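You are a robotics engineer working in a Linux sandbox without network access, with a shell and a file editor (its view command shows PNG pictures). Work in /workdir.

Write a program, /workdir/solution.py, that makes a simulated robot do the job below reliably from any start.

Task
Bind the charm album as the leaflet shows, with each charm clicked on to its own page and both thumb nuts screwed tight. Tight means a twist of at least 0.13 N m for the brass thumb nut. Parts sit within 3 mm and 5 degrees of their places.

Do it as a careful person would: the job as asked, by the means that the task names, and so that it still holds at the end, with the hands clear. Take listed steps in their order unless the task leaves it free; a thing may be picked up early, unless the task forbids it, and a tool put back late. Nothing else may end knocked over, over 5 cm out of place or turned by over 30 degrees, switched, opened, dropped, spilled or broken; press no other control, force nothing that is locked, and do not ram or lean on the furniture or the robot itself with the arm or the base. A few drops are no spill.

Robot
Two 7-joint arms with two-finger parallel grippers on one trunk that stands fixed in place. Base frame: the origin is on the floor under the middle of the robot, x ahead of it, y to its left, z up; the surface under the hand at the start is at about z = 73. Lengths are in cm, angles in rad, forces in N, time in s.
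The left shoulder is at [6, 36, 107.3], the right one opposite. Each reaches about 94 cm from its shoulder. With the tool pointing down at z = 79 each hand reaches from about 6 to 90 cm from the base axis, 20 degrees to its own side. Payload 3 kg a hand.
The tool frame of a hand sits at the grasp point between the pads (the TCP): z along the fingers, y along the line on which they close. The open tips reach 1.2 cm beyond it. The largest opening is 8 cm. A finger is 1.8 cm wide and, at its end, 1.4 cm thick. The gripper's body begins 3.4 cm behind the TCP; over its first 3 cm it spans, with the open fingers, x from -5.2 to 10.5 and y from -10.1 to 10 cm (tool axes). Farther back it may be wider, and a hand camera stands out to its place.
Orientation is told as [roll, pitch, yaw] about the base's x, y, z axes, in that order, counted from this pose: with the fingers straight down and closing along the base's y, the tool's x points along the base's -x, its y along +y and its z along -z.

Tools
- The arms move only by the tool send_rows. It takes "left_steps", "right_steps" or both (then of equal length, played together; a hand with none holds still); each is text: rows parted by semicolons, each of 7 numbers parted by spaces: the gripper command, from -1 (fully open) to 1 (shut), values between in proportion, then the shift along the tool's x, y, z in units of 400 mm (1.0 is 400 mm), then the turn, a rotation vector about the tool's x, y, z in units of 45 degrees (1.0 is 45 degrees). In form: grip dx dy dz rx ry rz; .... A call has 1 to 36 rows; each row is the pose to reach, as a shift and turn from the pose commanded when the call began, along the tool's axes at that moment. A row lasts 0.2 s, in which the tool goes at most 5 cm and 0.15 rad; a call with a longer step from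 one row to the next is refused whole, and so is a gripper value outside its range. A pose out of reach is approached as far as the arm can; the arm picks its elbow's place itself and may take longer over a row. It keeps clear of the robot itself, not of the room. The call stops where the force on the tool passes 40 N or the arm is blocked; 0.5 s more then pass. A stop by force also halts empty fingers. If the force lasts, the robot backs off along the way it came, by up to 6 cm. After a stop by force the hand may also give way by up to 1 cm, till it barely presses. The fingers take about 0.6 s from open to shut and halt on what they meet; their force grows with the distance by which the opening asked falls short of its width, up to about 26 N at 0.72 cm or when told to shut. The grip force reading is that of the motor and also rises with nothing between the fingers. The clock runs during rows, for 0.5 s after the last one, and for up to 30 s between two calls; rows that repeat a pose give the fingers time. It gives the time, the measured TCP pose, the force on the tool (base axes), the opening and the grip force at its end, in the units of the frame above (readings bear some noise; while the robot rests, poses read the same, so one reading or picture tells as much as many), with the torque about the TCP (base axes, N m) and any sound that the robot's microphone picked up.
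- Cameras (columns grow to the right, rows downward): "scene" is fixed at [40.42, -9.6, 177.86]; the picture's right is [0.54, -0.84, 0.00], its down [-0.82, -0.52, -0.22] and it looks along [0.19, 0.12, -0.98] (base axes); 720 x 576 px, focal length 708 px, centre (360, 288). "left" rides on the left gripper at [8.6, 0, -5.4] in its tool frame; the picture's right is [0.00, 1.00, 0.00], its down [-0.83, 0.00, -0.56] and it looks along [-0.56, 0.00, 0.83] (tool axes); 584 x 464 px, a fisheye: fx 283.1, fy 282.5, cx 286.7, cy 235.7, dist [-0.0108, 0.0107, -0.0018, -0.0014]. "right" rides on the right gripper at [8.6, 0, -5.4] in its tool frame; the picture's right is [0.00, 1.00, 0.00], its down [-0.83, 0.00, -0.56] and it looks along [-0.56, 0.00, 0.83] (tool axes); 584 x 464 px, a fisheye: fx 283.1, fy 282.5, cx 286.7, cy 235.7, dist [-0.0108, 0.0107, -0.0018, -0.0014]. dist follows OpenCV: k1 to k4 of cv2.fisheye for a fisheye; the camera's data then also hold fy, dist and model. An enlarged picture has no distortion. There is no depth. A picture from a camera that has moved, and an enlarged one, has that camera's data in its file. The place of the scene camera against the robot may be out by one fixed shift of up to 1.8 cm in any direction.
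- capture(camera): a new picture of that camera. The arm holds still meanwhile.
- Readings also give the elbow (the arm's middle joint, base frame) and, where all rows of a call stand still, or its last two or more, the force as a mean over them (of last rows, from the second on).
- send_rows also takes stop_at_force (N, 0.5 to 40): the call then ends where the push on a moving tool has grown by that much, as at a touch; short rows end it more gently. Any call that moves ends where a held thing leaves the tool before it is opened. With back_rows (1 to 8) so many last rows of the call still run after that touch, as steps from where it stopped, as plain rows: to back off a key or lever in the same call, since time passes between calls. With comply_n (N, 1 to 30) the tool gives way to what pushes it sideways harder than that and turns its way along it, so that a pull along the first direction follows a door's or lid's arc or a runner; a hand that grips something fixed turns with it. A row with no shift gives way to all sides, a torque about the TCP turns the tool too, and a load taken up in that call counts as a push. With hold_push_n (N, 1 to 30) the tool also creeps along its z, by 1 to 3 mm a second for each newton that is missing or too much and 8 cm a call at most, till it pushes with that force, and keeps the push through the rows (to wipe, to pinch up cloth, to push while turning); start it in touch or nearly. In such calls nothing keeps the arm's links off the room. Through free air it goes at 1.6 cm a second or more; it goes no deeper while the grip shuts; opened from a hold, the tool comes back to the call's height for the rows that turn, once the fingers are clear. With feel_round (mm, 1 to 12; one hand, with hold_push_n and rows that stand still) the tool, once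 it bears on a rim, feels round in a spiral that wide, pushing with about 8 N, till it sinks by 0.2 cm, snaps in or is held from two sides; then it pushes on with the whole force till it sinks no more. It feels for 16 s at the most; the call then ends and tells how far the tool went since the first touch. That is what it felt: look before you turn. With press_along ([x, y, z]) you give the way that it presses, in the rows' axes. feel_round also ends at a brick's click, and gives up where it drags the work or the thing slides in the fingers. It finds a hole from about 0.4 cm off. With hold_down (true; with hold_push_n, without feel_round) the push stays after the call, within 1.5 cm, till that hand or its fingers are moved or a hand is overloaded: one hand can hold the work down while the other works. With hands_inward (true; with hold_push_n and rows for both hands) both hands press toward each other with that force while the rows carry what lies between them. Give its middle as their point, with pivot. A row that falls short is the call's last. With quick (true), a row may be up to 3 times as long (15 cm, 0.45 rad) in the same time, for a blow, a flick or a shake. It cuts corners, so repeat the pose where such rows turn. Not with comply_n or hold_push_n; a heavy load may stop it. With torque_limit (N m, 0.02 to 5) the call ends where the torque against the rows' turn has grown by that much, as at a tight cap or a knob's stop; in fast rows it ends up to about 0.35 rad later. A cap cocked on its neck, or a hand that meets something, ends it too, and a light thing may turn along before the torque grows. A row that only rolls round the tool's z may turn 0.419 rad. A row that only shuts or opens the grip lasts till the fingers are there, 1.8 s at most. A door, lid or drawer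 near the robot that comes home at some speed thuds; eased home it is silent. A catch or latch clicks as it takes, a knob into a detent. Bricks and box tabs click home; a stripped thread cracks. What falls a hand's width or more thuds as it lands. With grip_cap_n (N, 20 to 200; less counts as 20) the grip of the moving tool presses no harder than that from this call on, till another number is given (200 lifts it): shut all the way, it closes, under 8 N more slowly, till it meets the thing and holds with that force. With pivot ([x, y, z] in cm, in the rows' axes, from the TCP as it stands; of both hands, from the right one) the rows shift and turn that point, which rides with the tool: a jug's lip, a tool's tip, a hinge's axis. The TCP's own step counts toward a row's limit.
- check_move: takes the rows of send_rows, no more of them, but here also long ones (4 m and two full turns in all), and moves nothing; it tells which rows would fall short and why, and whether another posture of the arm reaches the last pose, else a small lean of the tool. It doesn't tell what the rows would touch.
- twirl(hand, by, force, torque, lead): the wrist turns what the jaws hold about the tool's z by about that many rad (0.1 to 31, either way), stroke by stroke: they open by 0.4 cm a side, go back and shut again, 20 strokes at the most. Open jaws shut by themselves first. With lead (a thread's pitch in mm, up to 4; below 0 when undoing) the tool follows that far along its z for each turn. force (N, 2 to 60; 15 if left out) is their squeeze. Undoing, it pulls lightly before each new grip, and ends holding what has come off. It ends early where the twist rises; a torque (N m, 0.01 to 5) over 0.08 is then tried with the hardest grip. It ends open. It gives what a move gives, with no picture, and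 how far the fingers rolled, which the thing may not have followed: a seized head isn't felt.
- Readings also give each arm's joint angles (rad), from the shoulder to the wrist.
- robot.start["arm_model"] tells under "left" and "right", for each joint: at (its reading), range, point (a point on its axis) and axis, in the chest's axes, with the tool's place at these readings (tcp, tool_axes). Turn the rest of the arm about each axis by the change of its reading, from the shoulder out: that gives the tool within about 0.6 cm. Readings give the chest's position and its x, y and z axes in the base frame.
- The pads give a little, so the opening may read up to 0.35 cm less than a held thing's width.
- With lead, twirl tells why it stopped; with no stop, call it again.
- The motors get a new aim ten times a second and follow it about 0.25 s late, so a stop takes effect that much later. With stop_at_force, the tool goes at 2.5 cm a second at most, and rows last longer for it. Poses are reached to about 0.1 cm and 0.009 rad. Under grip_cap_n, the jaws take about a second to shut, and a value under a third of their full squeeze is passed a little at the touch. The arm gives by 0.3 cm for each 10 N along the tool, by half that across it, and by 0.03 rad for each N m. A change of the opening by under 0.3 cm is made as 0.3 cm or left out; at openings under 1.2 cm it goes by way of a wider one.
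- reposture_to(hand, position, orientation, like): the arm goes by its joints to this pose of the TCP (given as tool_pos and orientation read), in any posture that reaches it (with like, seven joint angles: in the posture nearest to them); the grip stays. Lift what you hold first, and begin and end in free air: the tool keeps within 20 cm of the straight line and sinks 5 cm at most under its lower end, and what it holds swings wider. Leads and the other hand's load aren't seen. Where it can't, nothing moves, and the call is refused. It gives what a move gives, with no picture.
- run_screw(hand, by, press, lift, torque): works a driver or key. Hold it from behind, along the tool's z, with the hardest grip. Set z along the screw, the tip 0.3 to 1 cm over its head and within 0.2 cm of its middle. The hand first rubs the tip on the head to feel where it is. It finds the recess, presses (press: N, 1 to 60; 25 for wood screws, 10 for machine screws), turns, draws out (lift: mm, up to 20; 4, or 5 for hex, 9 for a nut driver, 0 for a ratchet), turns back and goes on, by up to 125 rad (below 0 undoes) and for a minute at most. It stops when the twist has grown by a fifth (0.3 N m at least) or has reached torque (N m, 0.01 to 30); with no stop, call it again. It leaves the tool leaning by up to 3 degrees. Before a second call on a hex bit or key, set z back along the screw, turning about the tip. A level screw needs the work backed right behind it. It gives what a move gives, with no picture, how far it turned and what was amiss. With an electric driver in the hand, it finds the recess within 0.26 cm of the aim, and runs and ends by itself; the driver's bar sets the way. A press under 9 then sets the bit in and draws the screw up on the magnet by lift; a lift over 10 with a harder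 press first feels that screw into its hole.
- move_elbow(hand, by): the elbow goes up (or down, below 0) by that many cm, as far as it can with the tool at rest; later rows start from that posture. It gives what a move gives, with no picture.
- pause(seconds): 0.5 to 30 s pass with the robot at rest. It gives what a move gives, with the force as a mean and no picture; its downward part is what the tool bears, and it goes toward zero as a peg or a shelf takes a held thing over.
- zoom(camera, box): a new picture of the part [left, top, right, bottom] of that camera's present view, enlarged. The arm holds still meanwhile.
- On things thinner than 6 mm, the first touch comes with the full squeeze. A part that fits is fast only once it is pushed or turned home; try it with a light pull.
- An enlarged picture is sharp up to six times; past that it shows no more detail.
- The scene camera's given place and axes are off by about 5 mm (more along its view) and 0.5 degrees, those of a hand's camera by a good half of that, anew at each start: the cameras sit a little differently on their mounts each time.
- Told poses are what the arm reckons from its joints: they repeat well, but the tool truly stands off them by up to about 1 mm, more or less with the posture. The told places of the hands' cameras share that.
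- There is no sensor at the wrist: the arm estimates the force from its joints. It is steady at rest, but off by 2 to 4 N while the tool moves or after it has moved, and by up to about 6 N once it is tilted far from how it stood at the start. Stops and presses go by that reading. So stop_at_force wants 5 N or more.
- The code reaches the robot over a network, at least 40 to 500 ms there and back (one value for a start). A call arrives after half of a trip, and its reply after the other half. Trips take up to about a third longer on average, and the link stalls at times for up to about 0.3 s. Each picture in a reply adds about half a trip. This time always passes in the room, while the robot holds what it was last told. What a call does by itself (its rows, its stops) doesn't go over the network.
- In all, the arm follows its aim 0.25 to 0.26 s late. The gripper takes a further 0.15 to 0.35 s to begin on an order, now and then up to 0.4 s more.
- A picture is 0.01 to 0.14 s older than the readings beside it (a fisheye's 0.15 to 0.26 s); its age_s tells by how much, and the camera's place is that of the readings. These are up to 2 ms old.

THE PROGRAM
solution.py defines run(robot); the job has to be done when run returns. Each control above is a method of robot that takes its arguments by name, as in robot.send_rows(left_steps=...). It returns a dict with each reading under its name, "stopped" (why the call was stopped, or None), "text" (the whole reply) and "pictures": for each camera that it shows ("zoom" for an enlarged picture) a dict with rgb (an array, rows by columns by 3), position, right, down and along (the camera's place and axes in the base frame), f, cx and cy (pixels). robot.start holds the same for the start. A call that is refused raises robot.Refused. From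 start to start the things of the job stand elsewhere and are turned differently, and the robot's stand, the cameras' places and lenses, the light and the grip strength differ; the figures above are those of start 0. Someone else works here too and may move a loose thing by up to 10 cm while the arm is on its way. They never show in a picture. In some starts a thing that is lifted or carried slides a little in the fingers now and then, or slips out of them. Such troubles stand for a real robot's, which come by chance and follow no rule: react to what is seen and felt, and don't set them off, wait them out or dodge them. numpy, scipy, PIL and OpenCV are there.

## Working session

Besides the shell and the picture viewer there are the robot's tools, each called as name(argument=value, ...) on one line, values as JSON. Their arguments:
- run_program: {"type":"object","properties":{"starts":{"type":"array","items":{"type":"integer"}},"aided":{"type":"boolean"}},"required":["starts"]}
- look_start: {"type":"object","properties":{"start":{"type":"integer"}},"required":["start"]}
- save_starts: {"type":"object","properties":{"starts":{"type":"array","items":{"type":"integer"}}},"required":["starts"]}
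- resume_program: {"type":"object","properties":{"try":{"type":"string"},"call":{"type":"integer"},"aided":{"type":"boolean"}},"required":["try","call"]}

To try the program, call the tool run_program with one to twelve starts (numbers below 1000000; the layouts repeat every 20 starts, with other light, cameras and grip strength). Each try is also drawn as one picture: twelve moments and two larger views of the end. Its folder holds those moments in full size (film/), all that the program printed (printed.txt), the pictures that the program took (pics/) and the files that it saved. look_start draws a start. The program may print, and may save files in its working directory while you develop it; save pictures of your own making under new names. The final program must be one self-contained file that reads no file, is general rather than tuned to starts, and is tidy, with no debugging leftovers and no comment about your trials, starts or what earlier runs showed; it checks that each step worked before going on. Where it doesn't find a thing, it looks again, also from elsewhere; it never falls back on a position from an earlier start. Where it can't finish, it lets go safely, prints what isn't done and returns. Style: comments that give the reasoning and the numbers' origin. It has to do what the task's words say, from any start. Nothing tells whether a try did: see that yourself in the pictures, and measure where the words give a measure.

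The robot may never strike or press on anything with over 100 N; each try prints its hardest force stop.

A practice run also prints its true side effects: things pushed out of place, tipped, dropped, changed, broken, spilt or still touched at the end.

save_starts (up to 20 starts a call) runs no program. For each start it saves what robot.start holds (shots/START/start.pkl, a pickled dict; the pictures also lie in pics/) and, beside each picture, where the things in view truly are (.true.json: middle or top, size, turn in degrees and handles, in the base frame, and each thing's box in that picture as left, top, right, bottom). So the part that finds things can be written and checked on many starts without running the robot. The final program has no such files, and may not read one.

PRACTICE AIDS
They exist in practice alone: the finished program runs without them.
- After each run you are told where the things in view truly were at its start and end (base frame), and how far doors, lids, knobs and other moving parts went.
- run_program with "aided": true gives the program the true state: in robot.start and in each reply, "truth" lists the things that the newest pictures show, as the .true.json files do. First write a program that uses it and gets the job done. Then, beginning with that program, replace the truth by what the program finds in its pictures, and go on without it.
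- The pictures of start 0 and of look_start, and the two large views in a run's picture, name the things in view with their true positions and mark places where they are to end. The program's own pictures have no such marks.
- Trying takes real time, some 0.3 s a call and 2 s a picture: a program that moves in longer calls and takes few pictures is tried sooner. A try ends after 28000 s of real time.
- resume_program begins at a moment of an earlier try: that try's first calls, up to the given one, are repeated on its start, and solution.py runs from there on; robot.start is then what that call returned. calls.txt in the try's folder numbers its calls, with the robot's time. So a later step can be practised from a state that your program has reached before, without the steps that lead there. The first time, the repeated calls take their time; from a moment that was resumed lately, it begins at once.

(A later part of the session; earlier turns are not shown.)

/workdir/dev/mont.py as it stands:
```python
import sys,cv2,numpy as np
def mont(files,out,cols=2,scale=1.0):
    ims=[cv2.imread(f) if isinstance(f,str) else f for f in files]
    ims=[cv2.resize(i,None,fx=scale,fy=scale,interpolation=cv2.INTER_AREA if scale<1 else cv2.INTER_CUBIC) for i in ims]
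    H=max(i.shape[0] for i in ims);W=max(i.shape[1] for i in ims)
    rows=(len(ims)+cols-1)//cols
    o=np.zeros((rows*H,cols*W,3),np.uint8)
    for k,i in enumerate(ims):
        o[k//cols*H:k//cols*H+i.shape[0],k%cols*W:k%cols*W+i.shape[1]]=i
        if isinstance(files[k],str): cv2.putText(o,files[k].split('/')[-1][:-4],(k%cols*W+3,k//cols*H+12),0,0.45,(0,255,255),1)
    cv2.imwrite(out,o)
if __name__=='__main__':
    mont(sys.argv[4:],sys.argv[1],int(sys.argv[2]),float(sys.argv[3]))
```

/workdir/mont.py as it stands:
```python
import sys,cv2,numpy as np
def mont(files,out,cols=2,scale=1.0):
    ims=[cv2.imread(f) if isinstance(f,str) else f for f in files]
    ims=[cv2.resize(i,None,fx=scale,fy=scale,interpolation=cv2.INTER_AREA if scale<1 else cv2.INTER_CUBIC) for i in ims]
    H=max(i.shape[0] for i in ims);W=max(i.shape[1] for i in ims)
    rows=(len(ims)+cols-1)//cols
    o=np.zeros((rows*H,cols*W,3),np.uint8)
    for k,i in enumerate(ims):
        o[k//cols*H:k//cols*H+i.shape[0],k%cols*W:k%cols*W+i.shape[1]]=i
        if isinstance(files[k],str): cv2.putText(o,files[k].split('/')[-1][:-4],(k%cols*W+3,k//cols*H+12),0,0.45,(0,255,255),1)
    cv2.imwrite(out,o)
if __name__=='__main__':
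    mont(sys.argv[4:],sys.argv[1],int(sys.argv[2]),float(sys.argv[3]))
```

```bash
cd /workdir && ls runs | tail -8; for r in 016_start104 016_start100 016_start102; do echo == $r; grep -vE "^(left_|right_|chest)" runs/$r/printed.txt | awk '/ nut /||/nut/{f=1} f' | tail -60 | cut -c1-260; done
```

```text
015_start15
015_start4
015_start5
016_start100
016_start102
016_start104
016_start113
017_start102
== 016_start104
 538 d093 seated black page 0.91 [ 0.01  0.03 -0.05  0.14  0.43 -0.12]
 542 d094 sight red cog 0.94 [ 0.03 -0.08 -0.01]
 542      grasp red cog right 6.66 2.73 0.7 [85.01 58.72] 29.6 [-0.2 -0.   1.1] [0. 0. 0.]
 547 d095 held red cog 0.9 [-0.27  0.    1.04] [-0.09 -0.    0.04  0.49 -0.13  1.42] 2.49
 547      lay down red cog [10.  -8.  -0.2] 1.29
Trying again: the red cog has to be taken anew to go on the album.
 559 d096 sight red cog 0.86 [-0.03 -0.06  0.01]
 559      grasp red cog right 2.4 2.78 0.7 [61.99  3.04] 0.02 [ 0.   -0.    0.95] [0. 0. 0.]
 564 d097 held red cog 0.83 [ 0.01 -0.    0.97] [ 0.01 -0.   -0.02  0.18 -0.47 -0.07] 2.51
 569 d098 seat 0.75 [-0.01 -0.01  0.03  0.24  0.25 -0.04]
 572 d099 held red cog 0.75 [-0.01  0.    0.98] [-0.01  0.   -0.01  0.16  0.03 -0.17] 2.51
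 575      peck [0. 0.] [-0.03 -0.03] 0.11 0.65 -0.4 [-0.8  0.5  3.4]
 575 d100 held red cog 0.83 [-0.01  0.    0.98] [-0.    0.   -0.   -0.12  0.11  0.24] 2.51
 578      push 19 stopped in row 10 (right hand): the force on the tool changed by as much as was asked; the commanded pose now lies on the row's line, as far along as the tool got ['snap'] [ 0.08 -0.   -0.04] [-0.7 -0.4  4.1]
 582 d101 seated red cog 0.98 [ 0.    0.06  0.03 -0.02  0.13 -0.01]
 582      nut [-5.3 -2. ]
 592 d102 sight thumb nut 0.93 [-0.04  0.04  0.  ]
 592      grasp thumb nut left 2.2 1.76 0.7 [-74.99   8.34] 0.0 [-0.   0.   0.9] [0. 0. 0.]
 597 d103 held thumb nut 0.95 [0.02 0.   0.94] [-0.    0.02 -0.04  0.44 -0.12  0.  ] 1.64
 602 d104 seat 0.97 [-0.12  0.06  0.02  0.01  0.01 -0.15]
 604 d105 held thumb nut 0.95 [0.02 0.   0.94] [-0.    0.    0.    0.    0.12 -0.  ] 1.64
 607      peck [0. 0.] [-0.01 -0.  ] 0.05 0.37 -0.4 [0.4 0.8 1.7]
 607 d106 held thumb nut 0.98 [0.03 0.   0.93] [-0.    0.01  0.    0.41  0.18 -0.  ] 1.64
 670 d107 twirl None 18.68 [ 0.01 -0.03  0.79] 0.93 2.67 time: 670.9
fingers rolled: 18.675
strokes: 7
 733 d108 twirl None 34.38 [-0.1  -0.03  0.59] 0.93 2.79 time: 733.1
fingers rolled: 15.708
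strokes: 6
 775 d109 twirl the twist at the wrist rose to the torque asked for 37.59 [-0.05  0.06  0.48] 0.93 2.76 time: 775.3
fingers rolled: 3.211
strokes: 5
stopped: the twist at the wrist rose to the torque asked for
 780 d110 nut 0.84 [ 0.02 -0.09  0.05 -0.02  0.03 -1.12]
 780      nut [-5.3  2. ]
 789 d111 sight thumb nut 0.82 [-0.03 -0.01 -0.06]
 789      grasp thumb nut right 13.23 1.76 0.7 [ -0.71 -49.34] 20.11 [-0.   -0.    0.65] [0. 0. 0.]
 794 d112 held thumb nut 0.81 [0.04 0.01 0.66] [ 0.03  0.01 -0.03 -0.47  0.11 -0.  ] 1.69
 794      lay down thumb nut [ 10.   -11.    -0.05] 29.93
Trying again: the thumb nut has to be taken anew to go on the album.
 806 d113 inspected thumb nut 0.9 0.94 0.0
 809 d114 sight thumb nut 0.85 [0.02 0.03 0.  ]
 809      grasp thumb nut right 2.2 1.76 0.7 [59.87  0.2 ] 0.0 [0.  0.  0.9] [0. 0. 0.]
 814 d115 held thumb nut 0.98 [0.07 0.   0.84] [-0.04 -0.06  0.06 -0.02  0.07  0.01] 1.65
 820 d116 seat 0.89 [ 0.05 -0.07  0.06  0.    0.02  0.  ]
 822 d117 held thumb nut 1.0 [0.11 0.   0.82] [-0.02 -0.03  0.02 -0.18  0.08 -0.  ] 1.65
 825      peck [0. 0.] [ 0.06 -0.  ] 0.04 0.37 -0.4 [-1.1  0.2  0.3]
 825 d118 held thumb nut 1.0 [0.13 0.   0.8 ] [-0.01 -0.02  0.01 -0.41  0.07  0.  ] 1.65
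 888 d119 twirl None 18.5 [-0.1   0.05  0.72] 0.8 2.67 time: 888.5
fingers rolled: 18.5
strokes: 7
 951 d120 twirl None 34.21 [-0.02 -0.09  0.33] 0.8 2.79 time: 951.0
fingers rolled: 15.708
strokes: 6
 988 d121 twirl the twist at the wrist rose to the torque asked for 38.78 [-0.02 -0.07  0.35] 0.8 2.79 time: 988.6
fingers rolled: 4.573
strokes: 4
stopped: the twist at the wrist rose to the torque asked for
 993 d122 nut 0.67 [0.05 0.01 0.01 0.21 0.06 0.39]
The album is bound and both nuts are tight.
== 016_start100
 632 d092 held spine strip 0.97 [0.04 0.01 0.89] [-0.    0.    0.   -0.15 -0.02  0.17] 5.75
 637      peck [0. 0.] [-0.02 -0.01] 0.1 1.95 0.05 [-0.5  0.7  0.4]
 637 d093 held spine strip 0.78 [0.05 0.01 0.89] [ 0.   -0.    0.    0.13 -0.11 -0.17] 5.75
 642 d094 seated spine strip 0.82 [ 0.02 -0.04 -0.07  0.09  0.05  0.04]
 652 d095 sight black page 1.0 [0.01 0.01 0.06]
 652      grasp black page right 1.24 5.8 0.7 [89.93 27.58] 0.01 [5.3  0.   0.55] [0. 0. 0.]
 658 d096 held black page 0.94 [ 5.38 -0.03  0.51] [ 0.08  0.03  0.04  0.21 -0.18  0.31] 5.75
 665 d097 seat 0.87 [ 0.06  0.05 -0.02  0.04 -0.01 -0.12]
 668 d098 held black page 0.96 [ 5.38 -0.03  0.52] [-0.    0.   -0.01 -0.01 -0.01  0.  ] 5.75
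 671      peck [0. 0.] [0.02 0.05] 0.53 1.15 0.57 [ 1.2 -2.2 -1.1]
 671 d099 held black page 0.92 [ 5.38 -0.03  0.52] [ 0.   -0.   -0.    0.03  0.   -0.01] 5.75
 676 d100 seated black page 0.88 [ 0.   -0.04  0.02 -0.1   0.4   0.27]
 680 d101 sight red cog 0.89 [-0.04 -0.04 -0.  ]
 680      grasp red cog right 2.4 2.79 0.7 [44.72 -0.8 ] 0.01 [0.   0.   0.95] [0. 0. 0.]
 686 d102 held red cog 0.81 [-0.06 -0.    0.89] [ 0.05  0.04  0.06 -0.02 -0.05 -0.07] 2.55
 693 d103 seat 0.85 [-0.02  0.02 -0.01 -0.02  0.36 -0.15]
 696 d104 held red cog 0.83 [-0.06 -0.01  0.89] [-0.   -0.    0.   -0.07  0.06 -0.02] 2.55
 700      peck [0. 0.] [0.06 0.03] 0.13 0.65 -0.4 [-1.5 -0.2 -0.8]
 700 d105 held red cog 0.8 [-0.06 -0.01  0.89] [-0.   -0.   -0.    0.09 -0.17 -0.11] 2.55
 703      push 19 stopped in row 9 (right hand): the force on the tool changed by as much as was asked; the commanded pose now lies on the row's line, as far along as the tool got ['snap'] [ 0.14  0.04 -0.01] [-1.4 -1.7  0.6]
 708 d106 seated red cog 0.93 [-0.    0.1   0.05  0.08  0.04 -0.22]
 708      nut [-5.3 -2. ]
 713 d107 sight thumb nut 0.94 [ 0.02  0.01 -0.  ]
 713      grasp thumb nut right 3.24 1.76 0.7 [149.98  80.85] 0.0 [0.  0.  0.9] [0. 0. 0.]
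 719 d108 held thumb nut 0.95 [ 0.03 -0.    0.93] [ 0.02 -0.01 -0.03  0.13 -0.21  0.  ] 1.65
 725 d109 seat 0.97 [-0.07 -0.05 -0.03  0.01  0.    0.27]
 728 d110 held thumb nut 1.0 [ 0.02 -0.01  0.95] [-0.01  0.01 -0.01  0.12 -0.08  0.01] 1.65
 731      peck [0. 0.] [-0.06 -0.04] 0.06 0.37 -0.4 [-1.5 -1.3  2.6]
 731 d111 held thumb nut 0.98 [ 0.03 -0.    0.93] [ 0.01 -0.01  0.01 -0.06 -0.08  0.  ] 1.65
 795 d112 twirl None 19.9 [-0.13  0.03  0.9 ] 0.93 2.67 time: 795.1
fingers rolled: 19.897
strokes: 7
 856 d113 twirl None 35.6 [-0.    0.03  0.62] 0.93 2.77 time: 856.5
fingers rolled: 15.708
strokes: 6
 883 d114 twirl the twist at the wrist rose to the torque asked for 38.07 [-0.05 -0.07  0.51] 0.93 2.75 time: 883.3
fingers rolled: 2.461
strokes: 3
stopped: the twist at the wrist rose to the torque asked for
 889 d115 nut 0.81 [ 0.05 -0.08  0.09  0.07 -0.21  0.11]
 889      nut [-5.3  2. ]
 893 d116 sight thumb nut 0.9 [-0.01 -0.01 -0.  ]
 893      grasp thumb nut right 2.2 1.76 0.7 [44.99 -4.32] 0.0 [-0.   0.   0.9] [0. 0. 0.]
 899 d117 held thumb nut 1.0 [-0.03 -0.    0.85] [ 0.03  0.02  0.05 -0.04 -0.09  0.  ] 1.65
 906 d118 seat 0.96 [ 0.03 -0.09 -0.03  0.   -0.02 -0.  ]
 909 d119 held thumb nut 1.0 [-0.02 -0.    0.84] [-0.01 -0.01  0.01 -0.12 -0.01  0.  ] 1.65
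 912      peck [0. 0.] [-0.01  0.02] 0.08 0.37 -0.4 [ 0.8 -0.4  1.9]
 912 d120 held thumb nut 1.0 [-0.02 -0.    0.84] [-0.   -0.    0.   -0.16  0.21 -0.01] 1.65
 974 d121 twirl None 17.98 [ 0.09 -0.06  0.78] 0.84 2.67 time: 974.5
fingers rolled: 17.977
strokes: 7
1036 d122 twirl None 33.69 [ 0.02 -0.02  0.45] 0.84 2.77 time: 1036.2
fingers rolled: 15.708
strokes: 6
1073 d123 twirl the twist at the wrist rose to the torque asked for 38.26 [ 0.03 -0.01  0.43] 0.84 2.77 time: 1073.8
fingers rolled: 4.573
strokes: 4
stopped: the twist at the wrist rose to the torque asked for
1079 d124 nut 0.82 [-0.03  0.02  0.05  0.11 -0.12 -0.6 ]
The album is bound and both nuts are tight.
== 016_start102
 706      lay down spine strip [-10.   -8.   -0.2] 0.55
Trying again: the spine strip has to be taken anew to go on the album.
 724 d091 sight spine strip 1.0 [ 0.01 -0.05  0.03]
 724      grasp spine strip right 5.62 1.8 0.7 [ -29.42 -100.57] 0.0 [0.  0.  0.9] [0. 0. 0.]
 731 d092 held spine strip 1.0 [ 0.06 -0.    0.84] [-0.    0.06  0.06 -0.37  0.29  0.29] 1.69
 737 d093 seat 0.96 [ 0.07 -0.08  0.03  0.03 -0.    0.26]
 740 d094 held spine strip 0.96 [ 0.05 -0.    0.85] [ 0.   -0.01 -0.01  0.01 -0.07 -0.09] 1.69
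 745      peck [0. 0.] [-0.02 -0.04] 0.1 1.95 0.05 [-0.9  1.5 -0.2]
 745 d095 held spine strip 0.89 [ 0.06 -0.    0.85] [-0.    0.01  0.    0.05  0.05 -0.03] 1.69
 749 d096 seated spine strip 0.81 [ 0.07 -0.01 -0.01 -0.31  0.13 -0.12]
 754 d097 sight black page 0.98 [0.   0.   0.14]
 754      grasp black page right 1.32 5.8 0.7 [90.1  42.08] 0.04 [5.3  0.   0.55] [0. 0. 0.]
 761 d098 held black page 0.97 [5.38 0.02 0.56] [ 0.08 -0.02 -0.01  0.13 -0.57 -0.17] 5.72
 767 d099 seat 1.0 [ 0.    0.03  0.04  0.07 -0.01 -0.13]
 771 d100 held black page 0.99 [5.39 0.02 0.56] [ 0.01 -0.01 -0.    0.08  0.03  0.02] 5.72
 774      peck [0. 0.] [-0.    0.04] 0.55 1.15 0.5 [-0.4  1.1 -0.6]
 774 d101 held black page 0.89 [5.39 0.02 0.56] [ 0.    0.   -0.   -0.1  -0.   -0.03] 5.72
 780 d102 seated black page 0.91 [-0.03  0.    0.04 -0.01  0.48  0.05]
 785 d103 sight red cog 0.84 [0.01 0.02 0.02]
 785      grasp red cog right 3.93 2.78 0.7 [ -0.18 -39.14] 10.03 [0.  0.  1.1] [0. 0. 0.]
 791 d104 held red cog 0.77 [-0.06 -0.    1.11] [ 0.05 -0.03  0.   -0.6   0.12 -0.56] 2.5
 798 d105 seat 0.81 [-0.01 -0.03  0.06 -0.05  0.32  0.02]
 801 d106 held red cog 0.77 [-0.08 -0.01  1.13] [ 0.02 -0.01 -0.02 -0.09 -0.01  0.05] 2.5
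 805      peck [0. 0.] [0.01 0.07] 0.04 0.65 -0.4 [-0.9  0.7  0.8]
 805 d107 held red cog 0.75 [-0.09 -0.01  1.13] [ 0.01 -0.01 -0.    0.19 -0.24  0.17] 2.5
 809      push 19 stopped in row 10 (right hand): the force on the tool changed by as much as was asked; the commanded pose now lies on the row's line, as far along as the tool got ['snap'] [ 0.15  0.01 -0.1 ] [0.  0.4 2.5]
 813 d108 seated red cog 0.92 [-0.05 -0.07  0.06  0.14 -0.04  0.06]
 813      nut [-5.3 -2. ]
 817 d109 sight thumb nut 0.92 [0.01 0.01 0.01]
 817      grasp thumb nut right 2.2 1.76 0.7 [ 30.   -33.01] 0.0 [-0.   0.   0.9] [0. 0. 0.]
 824 d110 held thumb nut 1.0 [0.05 0.   0.9 ] [-0.04 -0.02  0.    0.18 -0.28 -0.  ] 1.64
 830 d111 seat 0.99 [-0.   -0.04  0.05 -0.    0.01  0.08]
 833 d112 held thumb nut 1.0 [ 0.05 -0.    0.9 ] [ 0.   -0.   -0.01 -0.09  0.05 -0.  ] 1.64
 837      peck [0. 0.] [-0.04  0.05] 0.05 0.37 -0.4 [-1.6 -0.1 -0.1]
 837 d113 held thumb nut 1.0 [ 0.06 -0.01  0.9 ] [-0.01 -0.01  0.01 -0.14  0.16  0.  ] 1.64
Trying again: the right arm refused twirl: the controller broke the call off; the robot may have moved.
 898 d114 sight thumb nut 0.87 [-0.09 -0.16 -0.  ]
 898      grasp thumb nut right 2.2 1.76 0.7 [75.05  9.84] 0.0 [0.  0.  0.9] [0. 0. 0.]
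 905 d115 held thumb nut 0.93 [-0.09 -0.01  0.95] [-0.08  0.03 -0.05  0.67  1.74  0.07] 1.66
 910 d116 seat 0.22 [-0.36  0.43  0.14 -0.    0.    0.79]
Trying again: the place for the thumb nut can't be made out.
 915 d117 seat 0.15 [ 0.25  0.5   0.13 -0.   -0.    2.84]
Trying again: the place for the thumb nut can't be made out.
 915      lay down thumb nut [-10.    -6.5   -0.05] 0.24
Trying again: the right arm was stopped on its way: stopped in row 5 (right hand): the force on the tool passed its limit at 40 N (the readings are from after the stop); the commanded pose is now the measured one.
 920      lay down thumb nut [-10.    -6.5   -0.05] 0.24
Trying again: the right arm was stopped on its way: stopped in row 3 (right hand): the force on the tool passed its limit at 55 N (the readings are from after the stop); the commanded pose is now the measured one.
Giving up: the right arm was stopped on its way: stopped in row 3 (right hand): the force on the tool passed its limit at 55 N (the readings are from after the stop); the commanded pose is now the measured one.
 924      lay down thumb nut [-10.    -6.5   -0.05] 0.24
Trying again: the right arm was stopped on its way: stopped in row 2 (right hand): the force on the tool passed its limit at 40 N (the readings are from after the stop); the commanded pose is now the measured one.
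 928      lay down thumb nut [-10.    -6.5   -0.05] 0.24
Trying again: the right arm was stopped on its way: stopped in row 3 (right hand): the force on the tool passed its limit at 40 N (the readings are from after the stop); the commanded pose is now the measured one.
 931      lay down thumb nut [-10.    -6.5   -0.05] 0.24
Trying again: the right arm was stopped on its way: stopped in row 2 (right hand): the force on the tool passed its limit at 40 N (the readings are from after the stop); the commanded pose is now the measured one.
 935      lay down thumb nut [-10.    -6.5   -0.05] 0.24
Trying again: the right arm was stopped on its way: stopped in row 3 (right hand): the force on the tool passed its limit at 54 N (the readings are from after the stop); the commanded pose is now the measured one.
 939      lay down thumb nut [-10.    -6.5   -0.05] 0.24
Trying again: the right arm was stopped on its way: stopped in row 3 (right hand): the force on the tool passed its limit at 40 N (the readings are from after the stop); the commanded pose is now the measured one.
The hands are not clear: the right arm was stopped on its way: stopped in row 3 (right hand): the force on the tool passed its limit at 40 N (the readings are from after the stop); the commanded pose is now the measured one.
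Not done: thumb nut, thumb nut.
```

```bash
cd /workdir; ls dev
```

```text
c1.pkl
c1.py
c2.py
c3.py
c4.py
c5.py
c6.py
collect1.py
f1.py
f2.py
found0.pkl
found11.pkl
found13.pkl
found14.pkl
found15.pkl
found2.pkl
found3.pkl
found4.pkl
found5.pkl
found7.pkl
frames.pkl
g0.py
g1.npy
g1.py
g2.py
h1.py
i1.py
ik.py
k1.py
l1.py
leaflets.pkl
lib.py
m0.py
m1.py
mock.py
mont.py
mounts.pkl
p1.py
p2.py
r1.py
r2.py
r3.py
s7_old.txt
src_016
sub.py
t1.py
vis0.py
```

```bash
cd /workdir && cat show.py; cat dev/lib.py; cat dev/t1.py; ls runs/016_start113 | head -80; grep -vE "^(left_|right_|chest)" runs/016_start113/printed.txt | cut -c1-200 | grep -n -iE "hexagon|inspected|found|Trying" | head -60
```

```text
import sys,glob,cv2,numpy as np
# show.py RUN n n n ... : montage of debug pictures
d=glob.glob('/workdir/runs/'+sys.argv[1]+'*')[0]; ims=[]
for n in sys.argv[2:]:
    f=glob.glob(d+'/d%03d_*.jpg'%int(n))[0]; im=cv2.imread(f)
    for k in range(0,im.shape[1],584):
        t=im[:,k:k+584].copy(); t=cv2.copyMakeBorder(t,0,584-t.shape[0],0,584-t.shape[1],0); cv2.putText(t,f.split('/')[-1][:-4],(4,20),0,.7,(0,0,255),2); ims.append(t)
c=4 if len(ims)>6 or len(ims)==4 else min(3,len(ims)); ims+=[ims[0]*0]*(-len(ims)%c)
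M=np.vstack([np.hstack(ims[i:i+c]) for i in range(0,len(ims),c)]); s=min(1,1560/M.shape[1])
cv2.imwrite('/workdir/v/a.png',cv2.resize(M,None,fx=s,fy=s,interpolation=cv2.INTER_AREA))
import glob,pickle,json,time,sys
import mont
def debug(*a,**k): pass
for f in sorted(glob.glob('/workdir/src/s[0-9]_*.py')): exec(compile(open(f).read(),f,'exec'))
np.set_printoptions(precision=3,suppress=True,linewidth=170)
STARTS=(0,2,3,4,5,7,11,13,14,15)
def load(s): return pickle.load(open(f'/workdir/runs/006_start{s}/log.pkl','rb'))
def draw(view,shape,frame,im=None,col=(255,0,255)):
    im=view.rgb[...,::-1].copy() if im is None else im
    P,_=visible_edges(shape,frame,view)
    for u in view.project(apply(frame,P)): cv2.circle(im,tuple((u*16).astype(int)),24,col,-1,cv2.LINE_AA,4)
    return im
def dbg(run,n):
    d=pickle.load(open(glob.glob(f'/workdir/runs/{run}*/d{n:03d}.pkl')[0],'rb'))
    d['V']=[View(dict(p,rgb=cv2.imdecode(p['png'],1)),c,s) for p,c,s in d['views']]
    return d
from ik import *
SHN={'gold ring':RING,'purple flower':FLOWER,'white hexagon':HEXAGON,'teal sun':SUN,'red cog':COG,'spine strip':STRIP}
for s in (102,104,100,113):
    J,st=restore(f'016_start{s}',0,s%20); G=J.bench.greys()
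    for f in sorted(glob.glob(f'/workdir/runs/016_start{s}/d*.pkl')):
        n=int(f[-7:-4]); a=pickle.load(open(f,'rb'))['args']
        if a[0] not in('inspected','held','sight') or a[1] not in SHN: continue
        if a[1] not in('gold ring','white hexagon','red cog') and not(a[1]=='spine strip' and n<30): continue
        d=dbg(f'016_start{s}',n); sh=SHN[a[1]]; fr=d['frame']
        if fr is None or a[2]<.5: continue
        for v in d['V']:
            e=apply(inv(fr),v.camera[:3,3]); P=apply(fr,at_height(polar(.7,np.arange(0,360,20)),np.sign(e[2])*.4))
            rgb=np.median(sample(v.blurred(1)[0],v.project(P)[None])[0],0)+1
            g=G[v.shows(G)]; grey=np.median(sample(v.blurred(1)[0],v.project(g)[None]),(0,1)) if len(g)>20 else np.full(3,np.nan)
            def hs(c): r,g_,b=np.log(c); x,y=r-g_,(r+g_)/2-b; return np.array([np.degrees(np.arctan2(y,x)),np.hypot(x,y)])
            print(s,n,a[0],a[1],'elev',round(np.degrees(np.arcsin(abs(e[2])/norm(e)))),rgb.round(),grey.round(),'raw',hs(rgb).round(2),'vs grey',hs(rgb/grey).round(2),'grey',hs(grey).round(2))
calls.txt
d001.pkl
d001_inspected.jpg
d002.pkl
d002_inspected.jpg
d003.pkl
d003_inspected.jpg
d004.pkl
d004_sight.jpg
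d005.pkl
d005_held.jpg
d006.pkl
d006_seat.jpg
d007.pkl
d007_held.jpg
d008.pkl
d008_held.jpg
d009.pkl
d009_seated.jpg
d010.pkl
d010_sight.jpg
d011.pkl
d011_held.jpg
d012.pkl
d012_seat.jpg
d013.pkl
d013_held.jpg
d014.pkl
d014_held.jpg
d015.pkl
d015_seated.jpg
d016.pkl
d016_sight.jpg
d017.pkl
d017_held.jpg
d018.pkl
d018_seat.jpg
d019.pkl
d019_held.jpg
d020.pkl
d020_held.jpg
d021.pkl
d021_seated.jpg
d022.pkl
d022_sight.jpg
d023.pkl
d023_held.jpg
d024.pkl
d024_seat.jpg
d025.pkl
d025_held.jpg
d026.pkl
d026_held.jpg
d027.pkl
d027_seated.jpg
d028.pkl
d028_sight.jpg
d029.pkl
d029_held.jpg
d030.pkl
d030_seat.jpg
d031.pkl
d031_held.jpg
d032.pkl
d032_held.jpg
d033.pkl
d033_seated.jpg
d034.pkl
d034_sight.jpg
d035.pkl
d035_inspected.jpg
d036.pkl
d036_held.jpg
d037.pkl
d037_seat.jpg
d038.pkl
d038_held.jpg
d039.pkl
d039_held.jpg
d040.pkl
4:  37      found thumb nut 1.23 [-13.63 -10.07  -0.05] 0.0 True
5:  37      found gold ring 1.17 [-10.52  -1.53  -0.2 ] 0.0 True
6:  37      found thumb nut 1.16 [-12.42 -19.64  -1.15] 0.0 True
7:  37      found purple flower 1.26 [29.64  6.65 -0.2 ] 0.0 True
8:  37      found white hexagon 1.12 [-32.14 -18.66  -0.78] 84.39 False
9:  37      found teal sun 1.21 [-7.21 -8.05 -0.2 ] 0.0 True
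10:  37      found red cog 1.21 [ 4.08 -9.73 -0.2 ] 0.0 True
11:  37      found spine strip 1.24 [-39.02  -8.07  -0.2 ] 0.0 True
12:  37      found spine strip 1.2 [-3.83  9.73 -0.2 ] 0.0 True
13:  37      found spine strip 1.18 [ -5.01 -14.55  -0.2 ] 0.0 True
14:  37      found spine strip 1.12 [  0.62 -18.01  -0.57] 20.29 False
15:  37      found spine strip 1.0 [-32.38  14.15  -0.51] 27.43 False
18:  57 d001 inspected spine strip 1.0 0.73 20.24
21:  72 d002 inspected white hexagon 0.72 0.5 89.16
24:  81 d003 inspected spine strip 0.61 0.66 28.8
73: 245 d035 inspected purple flower 0.51 0.98 5.09
101: 339      shove white hexagon left [[-32.51 -16.76   1.16]
103: 356 d053 seek white hexagon
104: 371 d054 seek white hexagon
105: 393 d055 seek white hexagon
106: 413 d056 seek white hexagon
107:Trying again: the white hexagon can't be found.
108: 425 d057 seek white hexagon
109: 440 d058 seek white hexagon
110: 462 d059 seek white hexagon
111: 481 d060 seek white hexagon
112:Trying again: the white hexagon can't be found.
113: 493 d061 seek white hexagon
114: 508 d062 seek white hexagon
115: 526 d063 seek white hexagon
116: 545 d064 seek white hexagon
117:Trying again: the white hexagon can't be found.
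118: 557 d065 seek white hexagon
119: 572 d066 seek white hexagon
120: 590 d067 seek white hexagon
121: 610 d068 seek white hexagon
122:Trying again: the white hexagon can't be found.
123: 622 d069 seek white hexagon
124: 637 d070 seek white hexagon
125: 655 d071 seek white hexagon
126: 675 d072 seek white hexagon
127:Trying again: the white hexagon can't be found.
128:Giving up: the white hexagon can't be found.
129:Not done: pink page, black page, thumb nut, thumb nut, white hexagon, teal sun, red cog, spine strip, spine strip.
```

```bash
cd /workdir && cat dev/mock.py; cat dev/p1.py
```

```text
"""Kinematic mock with a painter's renderer, for logic tests only."""
from p1 import *
import lib,os,traceback
RGB={'wood':(196,160,112),'brass':(205,160,60),'purple':(130,95,165),'white':(235,235,232),'teal':(60,150,150),'red':(165,40,35),'blue':(75,125,185),'yellow':(225,180,50),'green':(105,145,70),'pink':(235,165,170),'black':(58,55,52)}
GREY=(120,126,132)
class Mock:
    class Refused(Exception): pass
    def __init__(s,n,seed=0,slip=0.0,slide=0.0,tele=False,frames=None):
        s.start=pickle.load(open(f'/workdir/shots/{n}/start.pkl','rb')); s.w=bench_from(truth(n),n); s.rng=np.random.default_rng(seed)
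        for p,f in zip(s.w.parts,pickle.load(open('frames.pkl','rb')).get(n,[])):
            if p.shape is not PAGE: p.frame=f if tilt(f)>5 else levelled(f,s.w.floor(f[:3,3])+p.shape.thick/2)
        for p in s.w.parts:
            if p.frame is None:
                while True:
                    f=s.w.board@pose((s.rng.uniform(-36,36),s.rng.uniform(-14,10),BOARD_Z+p.shape.thick/2)); t=s.w.terrain()
                    if t.sunk(apply(f,at_height(polar(3.5,np.arange(0,360,15)))),t.wide)<0 and t.sunk(apply(f,STILL),t.wide)<0: p.frame=f; break
        s.H={h:Hand(s,h) for h in('left','right')}; s.t=0; s.slip,s.slide,s.tele=slip,slide,tele; s.events=[]; s.calls=0; s.ter=None; s.heard=None
        for h in s.H.values(): h.gap=8.; h.turned=0
    def ev(s,*a): s.events.append(a); print('      MOCK',round(s.t),*a)
    def terrain(s):
        if s.ter is None:
            s.ter=s.w.terrain(); s.ter.thin=cv2.erode(s.ter.heights,np.ones((3,3),np.uint8))
            full=s.w.jig_solids; s.w.jig_solids=lambda:full()[:-2]; s.ter.low=cv2.erode(s.w.terrain().heights,np.ones((3,3),np.uint8)); del s.w.jig_solids
        return s.ter
    def reply(s,stopped=None,**k):
        r=dict(time=s.t,stopped=stopped,text='',**k)
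        if s.heard: r['heard']=s.heard; s.heard=None
        for n,h in s.H.items():
            r[n+'_tool_pos']=list(h.tool[:3,3]); r[n+'_orientation']=list(Rotation.from_matrix((h.tool@DOWN)[:3,:3]).as_euler('xyz')); r[n+'_finger_gap']=h.gap
            r[n+'_joint angles']=[0]*6+[np.radians(h.sign*h.wrist(h.tool.copy())[1]-45)]; r[n+'_wrist_force']=[0,0,0]
        return r
    def on_posts(s,p,f):
        q=apply(inv(s.w.album)@f,at_height(p.shape.holes[:2]))[:,:2]
        return max(norm(PAGE.holes[:2]-x,axis=1).min() for x in q)
    def drop(s,h,wild=False):
        p=h.part; f=h.tool@h.load; h.part=None; w=s.w; low=apply(f,p.shape.solid)[:,2].min()-w.album[2,3]
        if getattr(p,'snapped',False): p.frame=f; p.bound=True
        elif p.page is None and s.on_posts(p,f)<.2 and low<POST_HEIGHT+.1:
            p.frame=levelled(f,f[2,3] if p.shape is NUT else w.album[2,3]+w.stack()+p.shape.thick/2); p.bound=p.shape is not NUT
        else:
            if wild: f=pose((*s.rng.normal(0,1.2,2),0))@f@turn('z',s.rng.normal(0,25))
            f=levelled(f,0); t=s.terrain()
            for k in range(60):
                c=t.cells(apply(f,p.shape.solid)); z=t.heights[c[:,0],c[:,1]]
                if z.max()-np.percentile(z,35)<.05: break
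                f=pose((*s.rng.normal(0,.2+k/20,2),0))@f
            p.frame=raised(f,z.max()+p.shape.thick/2)
            if not wild and low+w.album[2,3]-z.max()>1: s.ev('HIGH DROP',p.name)
        s.ter=None; return p
    def jaws(s,h,gap):
        if h.part:
            if gap>h.gap+.1: s.drop(h); h.gap=gap
            return
        if gap<h.gap:
            for p in s.w.parts:
                if p.frame is None: continue
                q=apply(inv(h.tool),p.solid()); m=(abs(q[:,0])<.9)&(q[:,2]<1.2)&(q[:,2]>-.6)&(abs(q[:,1])<h.gap/2+.1)
                if m.sum()>2 and np.ptp(q[m,1])>max(gap,.5):
                    if p.bound: s.ev('TOOK BOUND',p.name); p.bound=False
                    h.part=p; h.load=pose((0,-(q[m,1].max()+q[m,1].min())/2,0))@inv(h.tool)@p.frame; h.gap=np.ptp(q[m,1])-.08; p.frame=None; s.ter=None; return
        h.gap=gap
    def blocked(s,h,tool):
        t=s.terrain()
        d=max(t.sunk(apply(tool,finger_skin(h.gap+.1)),t.thin),t.sunk(apply(tool,skin(tuple(BODY),.8)),t.thin),t.sunk(apply(tool,skin(tuple(finger_roots(round(h.gap,1))),.4)),t.thin))
        if d>.05: return 'hand'
        if h.part:
            p=h.part; f=tool@h.load; P=apply(f,p.shape.solid); low=P[:,2].min()-s.w.album[2,3]
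            if p.page and p.page.frame is not None and norm((f-p.page.frame@p.seat)[:2,3])<.13:
                return 'seat' if f[2,3]<(p.page.frame@p.seat)[2,3] else None
            e=9 if p.page else s.on_posts(p,f)
            if e<.5:
                if low<POST_HEIGHT and e>.12: return 'tips'
                if p.shape is NUT: return 'seat' if low<POST_HEIGHT-NUT_ENTRY else None
                return 'seat' if low<s.w.stack() else None
            if t.sunk(P,t.thin)>.02: return 'part'
    def send_rows(s,left_steps=None,right_steps=None,stop_at_force=None):
        h=s.H['left' if left_steps else 'right']; rows=np.array([r.split() for r in (left_steps or right_steps).split(';')],float); s.calls+=1
        assert len(rows)<=36 and abs(rows[:,0]).max()<=1.0001
        T=[h.tool]+[h.tool@twist(r[1:]*np.repeat([40,np.pi/4],3)) for r in rows]; s.t+=.75
        for a,b in zip(T,T[1:]):
            d,an=apart(a,b)
            if d>5.001 or np.radians(an)>.1501: raise s.Refused(f'long row {d} {an}')
        for r,a,b in zip(rows,T,T[1:]):
            s.t+=.2; g=(1-r[0])*4
            if abs(g-h.gap)>.05 and not(h.part and g<h.gap): s.jaws(h,g); s.t+=.6*(apart(a,b)[0]<1e-3)
            if h.stretch(b)>72.5 or abs(h.wrist(b.copy())[1])>164: s.ev('OUT OF REACH',round(h.stretch(b),1),round(h.wrist(b.copy())[1]))
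            d=apart(a,b)[0]; n=int(d/(.04 if stop_at_force else .8))+1; six=untwist(inv(a)@b); was=s.blocked(h,a)
            for k in range(1,n+1):
                t=a@twist(six*k/n); why=s.blocked(h,t)
                if why=='hand' and h.gap<.1 and not h.part and abs(t[2,3]-h.tool[2,3])<1e-3:
                    for p in s.w.loose():
                        if norm((p.frame-t)[:2,3])<p.shape.radius+2 and s.w.terrain([p]).sunk(apply(t,finger_skin(0)),s.w.terrain([p]).heights)<0:
                            f=pose((T[-1]-t)[:3,3])@levelled(p.frame,0); p.frame=raised(f,s.w.floor(f[:3,3])+p.shape.thick/2); s.ter=None; s.ev('pushed',p.name); why=s.blocked(h,t); break
                if why and not(was and t[2,3]>=h.tool[2,3]-1e-3):
                    s.t+=.5
                    if why=='seat' and h.part.page and (stop_at_force or 0)>15: h.part.snapped=True; s.heard='snap'
                    if not stop_at_force or why=='hand': s.ev('HIT',why,h.part and h.part.name,apply(inv(s.w.board),t[:3,3]).round(1),stop_at_force)
                    return s.reply('force')
                h.tool=t
            if s.tele:
                for p in s.w.loose():
                    if norm(p.frame[:3,3]-h.tool[:3,3])<8 and s.tele:
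                        f0=p.frame; p.frame=None; t=s.w.terrain()
                        for k in range(300):
                            f=levelled(pose((*polar(s.rng.uniform(5,10),[s.rng.uniform(0,360)])[0],0))@f0@turn('z',s.rng.normal(0,30)),s.w.board[2,3]+BOARD_Z+p.shape.thick/2)
                            if t.sunk(apply(f,p.shape.solid*(1.3,1.3,1))+UP*.05,t.wide)<0 and s.w.bears(p.shape,f): f0=f; break
                        p.frame=f0; s.ter=None; s.tele=False; s.ev('teleport',p.name)
            if h.part and d>.9:
                if s.rng.random()<s.slip: p=s.drop(h,True); h.gap=0; s.ev('slip',p.name,apply(inv(s.w.board),p.frame[:3,3]).round(1)); return s.reply('left the tool')
                if s.rng.random()<s.slide: h.load=twist(np.r_[s.rng.normal(0,.2),0,.1,0,s.rng.normal(0,.06),0])@h.load; s.ev('slide',h.part.name)
        return s.reply()
    def twirl(s,hand,by,force,torque,lead):
        h=s.H[hand]; s.calls+=1
        if h.part: h.nut=s.drop(h)
        n=h.nut; left=(n.frame[2,3]-.55-s.w.album[2,3]-s.w.stack())/.075*2*np.pi; a=min(by,left); n.frame=raised(n.frame,-a*.075/2/np.pi); s.ter=None
        h.tool=raised(h.tool,-a*lead/20/np.pi); h.gap=2.8; s.t+=3.4*a; n.bound=a<by
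        return s.reply('tight' if a<by else None,**{'fingers rolled':a,'strokes':4})
    def render(s,h,lens,size):
        C=h.tool@h.mount; im=np.full((size[1],size[0],3),(165,172,168),np.uint8); eye=C[:3,3]; items=[]; w=s.w
        def poly(P,col):
            if 'dist' in lens: P=np.vstack([np.linspace(a,b,8,endpoint=False) for a,b in zip(P,np.roll(P,-1,0))])
            Q=apply(inv(C),P)
            if (Q[:,2]<.3).any():
                if (Q[:,2]<.3).all(): return
                o=[]
                for a,b in zip(Q,np.roll(Q,-1,0)):
                    if a[2]>=.3: o.append(a)
                    if (a[2]-.3)*(b[2]-.3)<0: o.append(a+(b-a)*(.3-a[2])/(b[2]-a[2]))
                Q=np.array(o)
            cv2.fillPoly(im,[np.clip(pixels(lens,Q)*16,-4e5,4e5).astype(np.int32)],tuple(int(c) for c in col),cv2.LINE_AA,4)
        def prism(f,cs,half,col,holes=(),bore=.3):
            e=apply(inv(f),eye); sg=1 if e[2]>0 else -1; col=np.array(col)
            for a,b in zip(cs,np.roll(cs,-1,0)):
                if np.cross(np.r_[b-a,0],np.r_[e[:2]-a,0])[2]<0: poly(apply(f,[(*a,-half),(*b,-half),(*b,half),(*a,half)]),col*.72)
            poly(apply(f,at_height(cs,sg*half)),col)
            for o in holes: poly(apply(f,at_height(o+polar(bore,np.arange(0,360,20)),sg*half)),col*.35)
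        def box(f,lo,hi,col): lo,hi=np.array(lo,float),np.array(hi,float); prism(f@pose((0,0,(lo[2]+hi[2])/2)),block(lo[:2],hi[:2])[[0,2,3,1]],(hi[2]-lo[2])/2,col)
        box(w.board,(*BOARD_LOW,TABLE_Z),(*BOARD_HIGH,BOARD_Z),GREY)
        L=w.leaflet@turn('x',60); box(L,(-21.2,0,-.05),(21.2,30.3,0),(235,232,220))
        for x in(-20.2,-12.1,-4,8.1,20.3): box(L,(x-.04,0,0),(x+.04,28,.001),(90,90,90))
        for y in(.7,9.4): box(L,(-20.2,y-.04,0),(20.3,y+.04,.001),(90,90,90))
        for r in RAILS.values(): items.append((w.board[2,3]+.2,lambda r=r:box(w.board@r,(-5.5,-2.5,-1),(5.5,2.5,-.15),(150,150,150))))
        items.append((w.board[2,3]-.1,lambda:prism(raised(w.album,-.15),PAGE.corners,.15,(130,75,50))))
        parts=[(p,p.frame) for p in w.parts if p.frame is not None]+[(x.part,x.tool@x.load) for x in s.H.values() if x.part]
        for p,f in parts: items.append((f[2,3]+p.shape.thick/2,lambda p=p,f=f:prism(f,p.shape.corners,p.shape.thick/2,RGB[p.colour],p.shape.holes)))
        for o in PAGE.holes[:2]:
            for z in np.arange(.1,POST_HEIGHT,.15): items.append((w.album[2,3]+z+.1,lambda o=o,z=z:prism(w.album@pose((*o,min(z+.075,POST_HEIGHT-.075))),polar(.25 if z<6.1 else .15,np.arange(0,360,20)),.075,(250,210,110))))
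        for lo,hi in finger_ends(h.gap)+finger_roots(h.gap): items.append((h.tool[2,3]-lo[2]-1.1,lambda lo=lo,hi=hi:box(h.tool,lo,hi,(35,35,38))))
        for _,f in sorted(items,key=lambda i:i[0]): f()
        im=np.clip(cv2.GaussianBlur(im,(0,0),.8)+s.rng.normal(0,2,im.shape),0,255).astype(np.uint8)
        return dict(lens,rgb=im,position=C[:3,3],right=C[:3,0],down=C[:3,1],along=C[:3,2])
    def capture(s,camera):
        h=s.H[camera]; s.t+=.3; return dict(pictures={camera:s.render(h,{k:h.lens[k] for k in('f','fy','cx','cy','dist')},(584,464))})
    def zoom(s,camera,box):
        h=s.H[camera]; s.t+=.3; L=h.lens; l,t,r,b=box; assert r>l and b>t
        e=np.array([(x,y) for x in(l,(l+r)/2,r) for y in(t,(t+b)/2,b)],float); d=(e-(L['cx'],L['cy']))/L['f']; a=norm(d,axis=1,keepdims=True)+1e-9; q=d/a*np.tan(np.minimum(a,1.25))
        m=(q.max(0)+q.min(0))/2; f=584/np.ptp(q,axis=0).max()
        return dict(pictures={'zoom':s.render(h,dict(f=f,cx=292-f*m[0],cy=292-f*m[1]),(584,584))})
def trial(n,seed=0,verbose=True,**k):
    m=Mock(n,seed,**k); lib.Arms.calibrate=lambda self,hand,page:(setattr(page,'frame',levelled(page.frame,75.15)),True)[1]
    def dbgp(*a,view=None,shape=None,frame=None,**x):
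        if verbose: print('%4d'%m.t,*[round(float(x),2) if isinstance(x,(float,np.floating)) else np.round(x,2) if isinstance(x,(tuple,np.ndarray)) else x for x in a])
        if view is not None and verbose>1:
            vs=view if isinstance(view,list) else [view]; cv2.imwrite('/tmp/m_%04d_%s.jpg'%(m.t,a[0]),np.hstack([draw(v,shape,frame) if frame is not None else v.rgb[...,::-1] for v in vs]))
    lib.debug=dbgp; lib.change=lambda a,b:untwist(inv(a)@b)*(1,1,1,57.3,57.3,57.3); t0=time.process_time()
    try: lib.run(m)
    except Exception: traceback.print_exc(file=sys.stdout)
    print('== start',n,'seed',seed,'robot time',round(m.t),'calls',m.calls,'cpu',round(time.process_time()-t0),'unbound',[p.name for p in m.w.parts if not p.bound],[e[0] for e in m.events],flush=True)
if __name__=='__main__':
    a=dict(x.split('=') for x in sys.argv[1:] if '=' in x)
    for n in [int(x) for x in sys.argv[1:] if '=' not in x]: trial(n,int(a.get('seed',0)),int(a.get('v',0)),slip=float(a.get('slip',0)),slide=float(a.get('slide',0)),tele=int(a.get('tele',0)))
from lib import *
class FakeRobot:
    def __init__(s,start): s.start=start
SH={'strip':STRIP,'tag':PAGE,'album':PAGE,'ring':RING,'flower':FLOWER,'hexagon':HEXAGON,'sun':SUN,'cog':COG,'thumb':NUT}
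def truth(s):
    T={}
    for f in glob.glob(f'/workdir/shots/{s}/pics/*.true.json'):
        for t in json.load(open(f))['things']: T[(t['name'],tuple(t['centre']))]=t
    return list(T.values())
LF=pickle.load(open('/workdir/dev/leaflets.pkl','rb'))
def bench_from(T,s=None):
    ref={'black':(0,-20),'blue':(9.5,-20),'green':(-9.5,-20),'yellow':(0,20),'pink':(9.5,20)}
    t=[t for t in T if t['name'].split()[0] in ref][0]; bx,by=np.array(t['centre'][:2])-ref[t['name'].split()[0]]
    b=Bench(); B=pose((bx+1.5,by,74.7))@turn('z',-90)
    for t in T:
        sh=SH[t['name'].split()[1]]; c=list(t['centre'])
        p=[p for p in b.parts if p.shape is sh and p.frame is None and (sh is not PAGE or p.colour==t['name'].split()[0])][0]
        if sh is PAGE: c[2]=75.15
        elif t['tilt']==0 and c[2]>74.4: c[2]=74.1+sh.thick/2
        p.frame=pose(c)@turn('z',t['yaw']+(12.75 if sh is COG else 0)); p.tilt=t['tilt']
        if 0<t['tilt']<180:
            q=apply(inv(B),c); d=[(q[0]-40,(1,0)),(-40-q[0],(-1,0)),(q[1]-13.35,(0,1)),(-17.65-q[1],(0,-1))]
            o=B[:3,:3]@[*max(d)[1],0]; p.frame=twist(np.r_[c,np.cross(UP,o)*np.radians(t['tilt'])])@turn('z',t['yaw'])
    b.board=B; b.album=B.copy(); b.leaflet=B@(pose((0,16,-1.3)) if s is None else LF[s])
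    return b

if __name__=='__main__':
  for s in map(int,sys.argv[1:]):
    st=pickle.load(open(f'/workdir/shots/{s}/start.pkl','rb')); H=[Hand(FakeRobot(st),h) for h in ('left','right')]
    b=bench_from(truth(s),s); out=[]; t0=time.time()
    full=apply(b.album,block((-6.2,-2.9,0),(6.2,2.9,STACK+.1)))
    shut=[p.name for p in b.strips+b.charms+b.nuts if p.frame is not None and apart(p.frame,b.album)[0]<16 and not grasps(p,H,b.terrain([p],[full]))]
    order=[x for lv in range(5) for x in ((b.strips,lv),([b.pages[lv]],lv),([b.charms[lv]],lv))]+[([n],0) for n in b.nuts]
    for group,lv in order:
        best=None
        group=[p for p in group if not p.bound and p.frame is not None]
        if not group: continue
        for p in group:
            if p.shape is STRIP: p.seat=strip_seat(lv)
            seat=b.seat(p); ter=b.terrain([p]); P=plans(p,H,seat,ter)
            if P:
                c=P[0].cost+min(12,apart(p.frame,b.album)[0])
                if best is None or c<best[0]: best=(c,P[0],p,seat,ter)
        name=p.name.split()[0]
        if best is None: out.append(name+':NONE'); p.bound=True; p.frame=seat; continue
        _,g,p,seat,ter=best
        w=placing(p,g.hand,g.load,g.width,seat,ter)
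        lean=round(np.degrees(np.arcsin(-g.tool[2,0])))
        out.append(f"{name[:3]}:{g.hand.side[0]}{g.cost:.0f}"+(f"/l{lean}" if lean else '')+('/ROLL' if abs(g.tool[2,1])>.05 else '')+(f"/s{g.spare}" if g.spare<.7 else '')+('/SIDE' if p.shape is STRIP and g.width<5 else '')+(f"/h{w[2]:.1f}" if w and w[2]>0 else '')+('' if w else '/REST'))
        p.bound=True; p.frame=seat
    print(s,' '.join(out),round(time.time()-t0),'SHUT',shut,flush=True)
```

```bash
cd /workdir && grep -vE "^(left_|right_|chest)" runs/016_start102/printed.txt | cut -c1-160 | grep -E "ring|flower" | head -30; python3 show.py 016_start113 2 53; cp v/a.png v/b.png
```

```text
  48      found gold ring 0.88 [-41.26  -8.23  -1.3 ] 0.0 True
  48      found purple flower 1.11 [ 22.44 -18.48  -0.33] 89.8 False
  68 d001 inspected purple flower 0.75 1.0 89.77
 185 d016 sight gold ring 0.34 [-0.08  0.   -0.  ]
 193 d017 inspected gold ring 0.73 0.76 89.7
 199 d018 sight gold ring 0.86 [ 0.01  0.01 -0.  ]
 199      grasp gold ring left 16.35 2.4 0.7 [-92.63 -35.16] 21.31 [-0.   -0.    1.05] [0. 0. 0.]
 205 d019 held gold ring 1.0 [-0.03 -0.    0.97] [-0.09  0.   -0.    0.29  0.23 -0.  ] 2.09
 205      lay down gold ring [-10.   -6.5  -0.2] 29.93
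Trying again: the gold ring has to be taken anew to go on the album.
 225 d020 inspected gold ring 1.0 0.98 0.0
 236 d021 sight gold ring 1.0 [0.05 0.01 0.01]
 236      grasp gold ring right 2.4 2.4 0.7 [89.87 19.2 ] 0.02 [0.   0.   0.95] [0. 0. 0.]
 242 d022 held gold ring 0.9 [-0.03 -0.    1.07] [ 0.    0.03 -0.12  0.43 -0.09 -0.01] 2.03
 253 d024 held gold ring 0.94 [-0.06 -0.    1.09] [ 0.    0.03 -0.03  0.23 -0.14  0.  ] 2.03
 256 d025 held gold ring 1.0 [-0.06 -0.    1.08] [-0.   -0.01  0.01  0.08  0.04  0.  ] 2.03
 264 d026 seated gold ring 0.99 [ 0.14  0.1  -0.02  0.03  0.29 -0.  ]
 339 d039 sight purple flower 0.82 [-0.12 -0.01 -0.03]
 339      grasp purple flower right 14.89 2.54 0.7 [  4.28 -35.31] 29.68 [ 0.   -0.    0.85] [0. 0. 0.]
 345 d040 held purple flower 0.98 [-0.13 -0.01  0.77] [-0.13  0.04 -0.07  0.34  0.28 -3.49] 2.36
 345      lay down purple flower [10.  -8.  -0.2] 20.13
Trying again: the purple flower has to be taken anew to go on the album.
 362 d041 inspected purple flower 0.64 0.98 0.0
 367 d042 sight purple flower 0.8 [-0.02 -0.08  0.04]
 367      grasp purple flower right 2.4 2.54 0.7 [56.29  3.44] 0.03 [0.   0.   0.95] [0. 0. 0.]
 373 d043 held purple flower 0.91 [-0.04 -0.01  0.93] [ 0.04  0.    0.02  0.92 -0.05  0.86] 2.29
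 383 d045 held purple flower 0.88 [-0.03 -0.01  0.93] [-0.   -0.   -0.    0.   -0.    0.16] 2.29
 387 d046 held purple flower 0.87 [-0.04 -0.01  0.93] [ 0.01  0.   -0.01  0.21  0.05  0.31] 2.29
 395 d047 seated purple flower 0.96 [ 0.01  0.06  0.17  0.38  0.21 -0.33]
```

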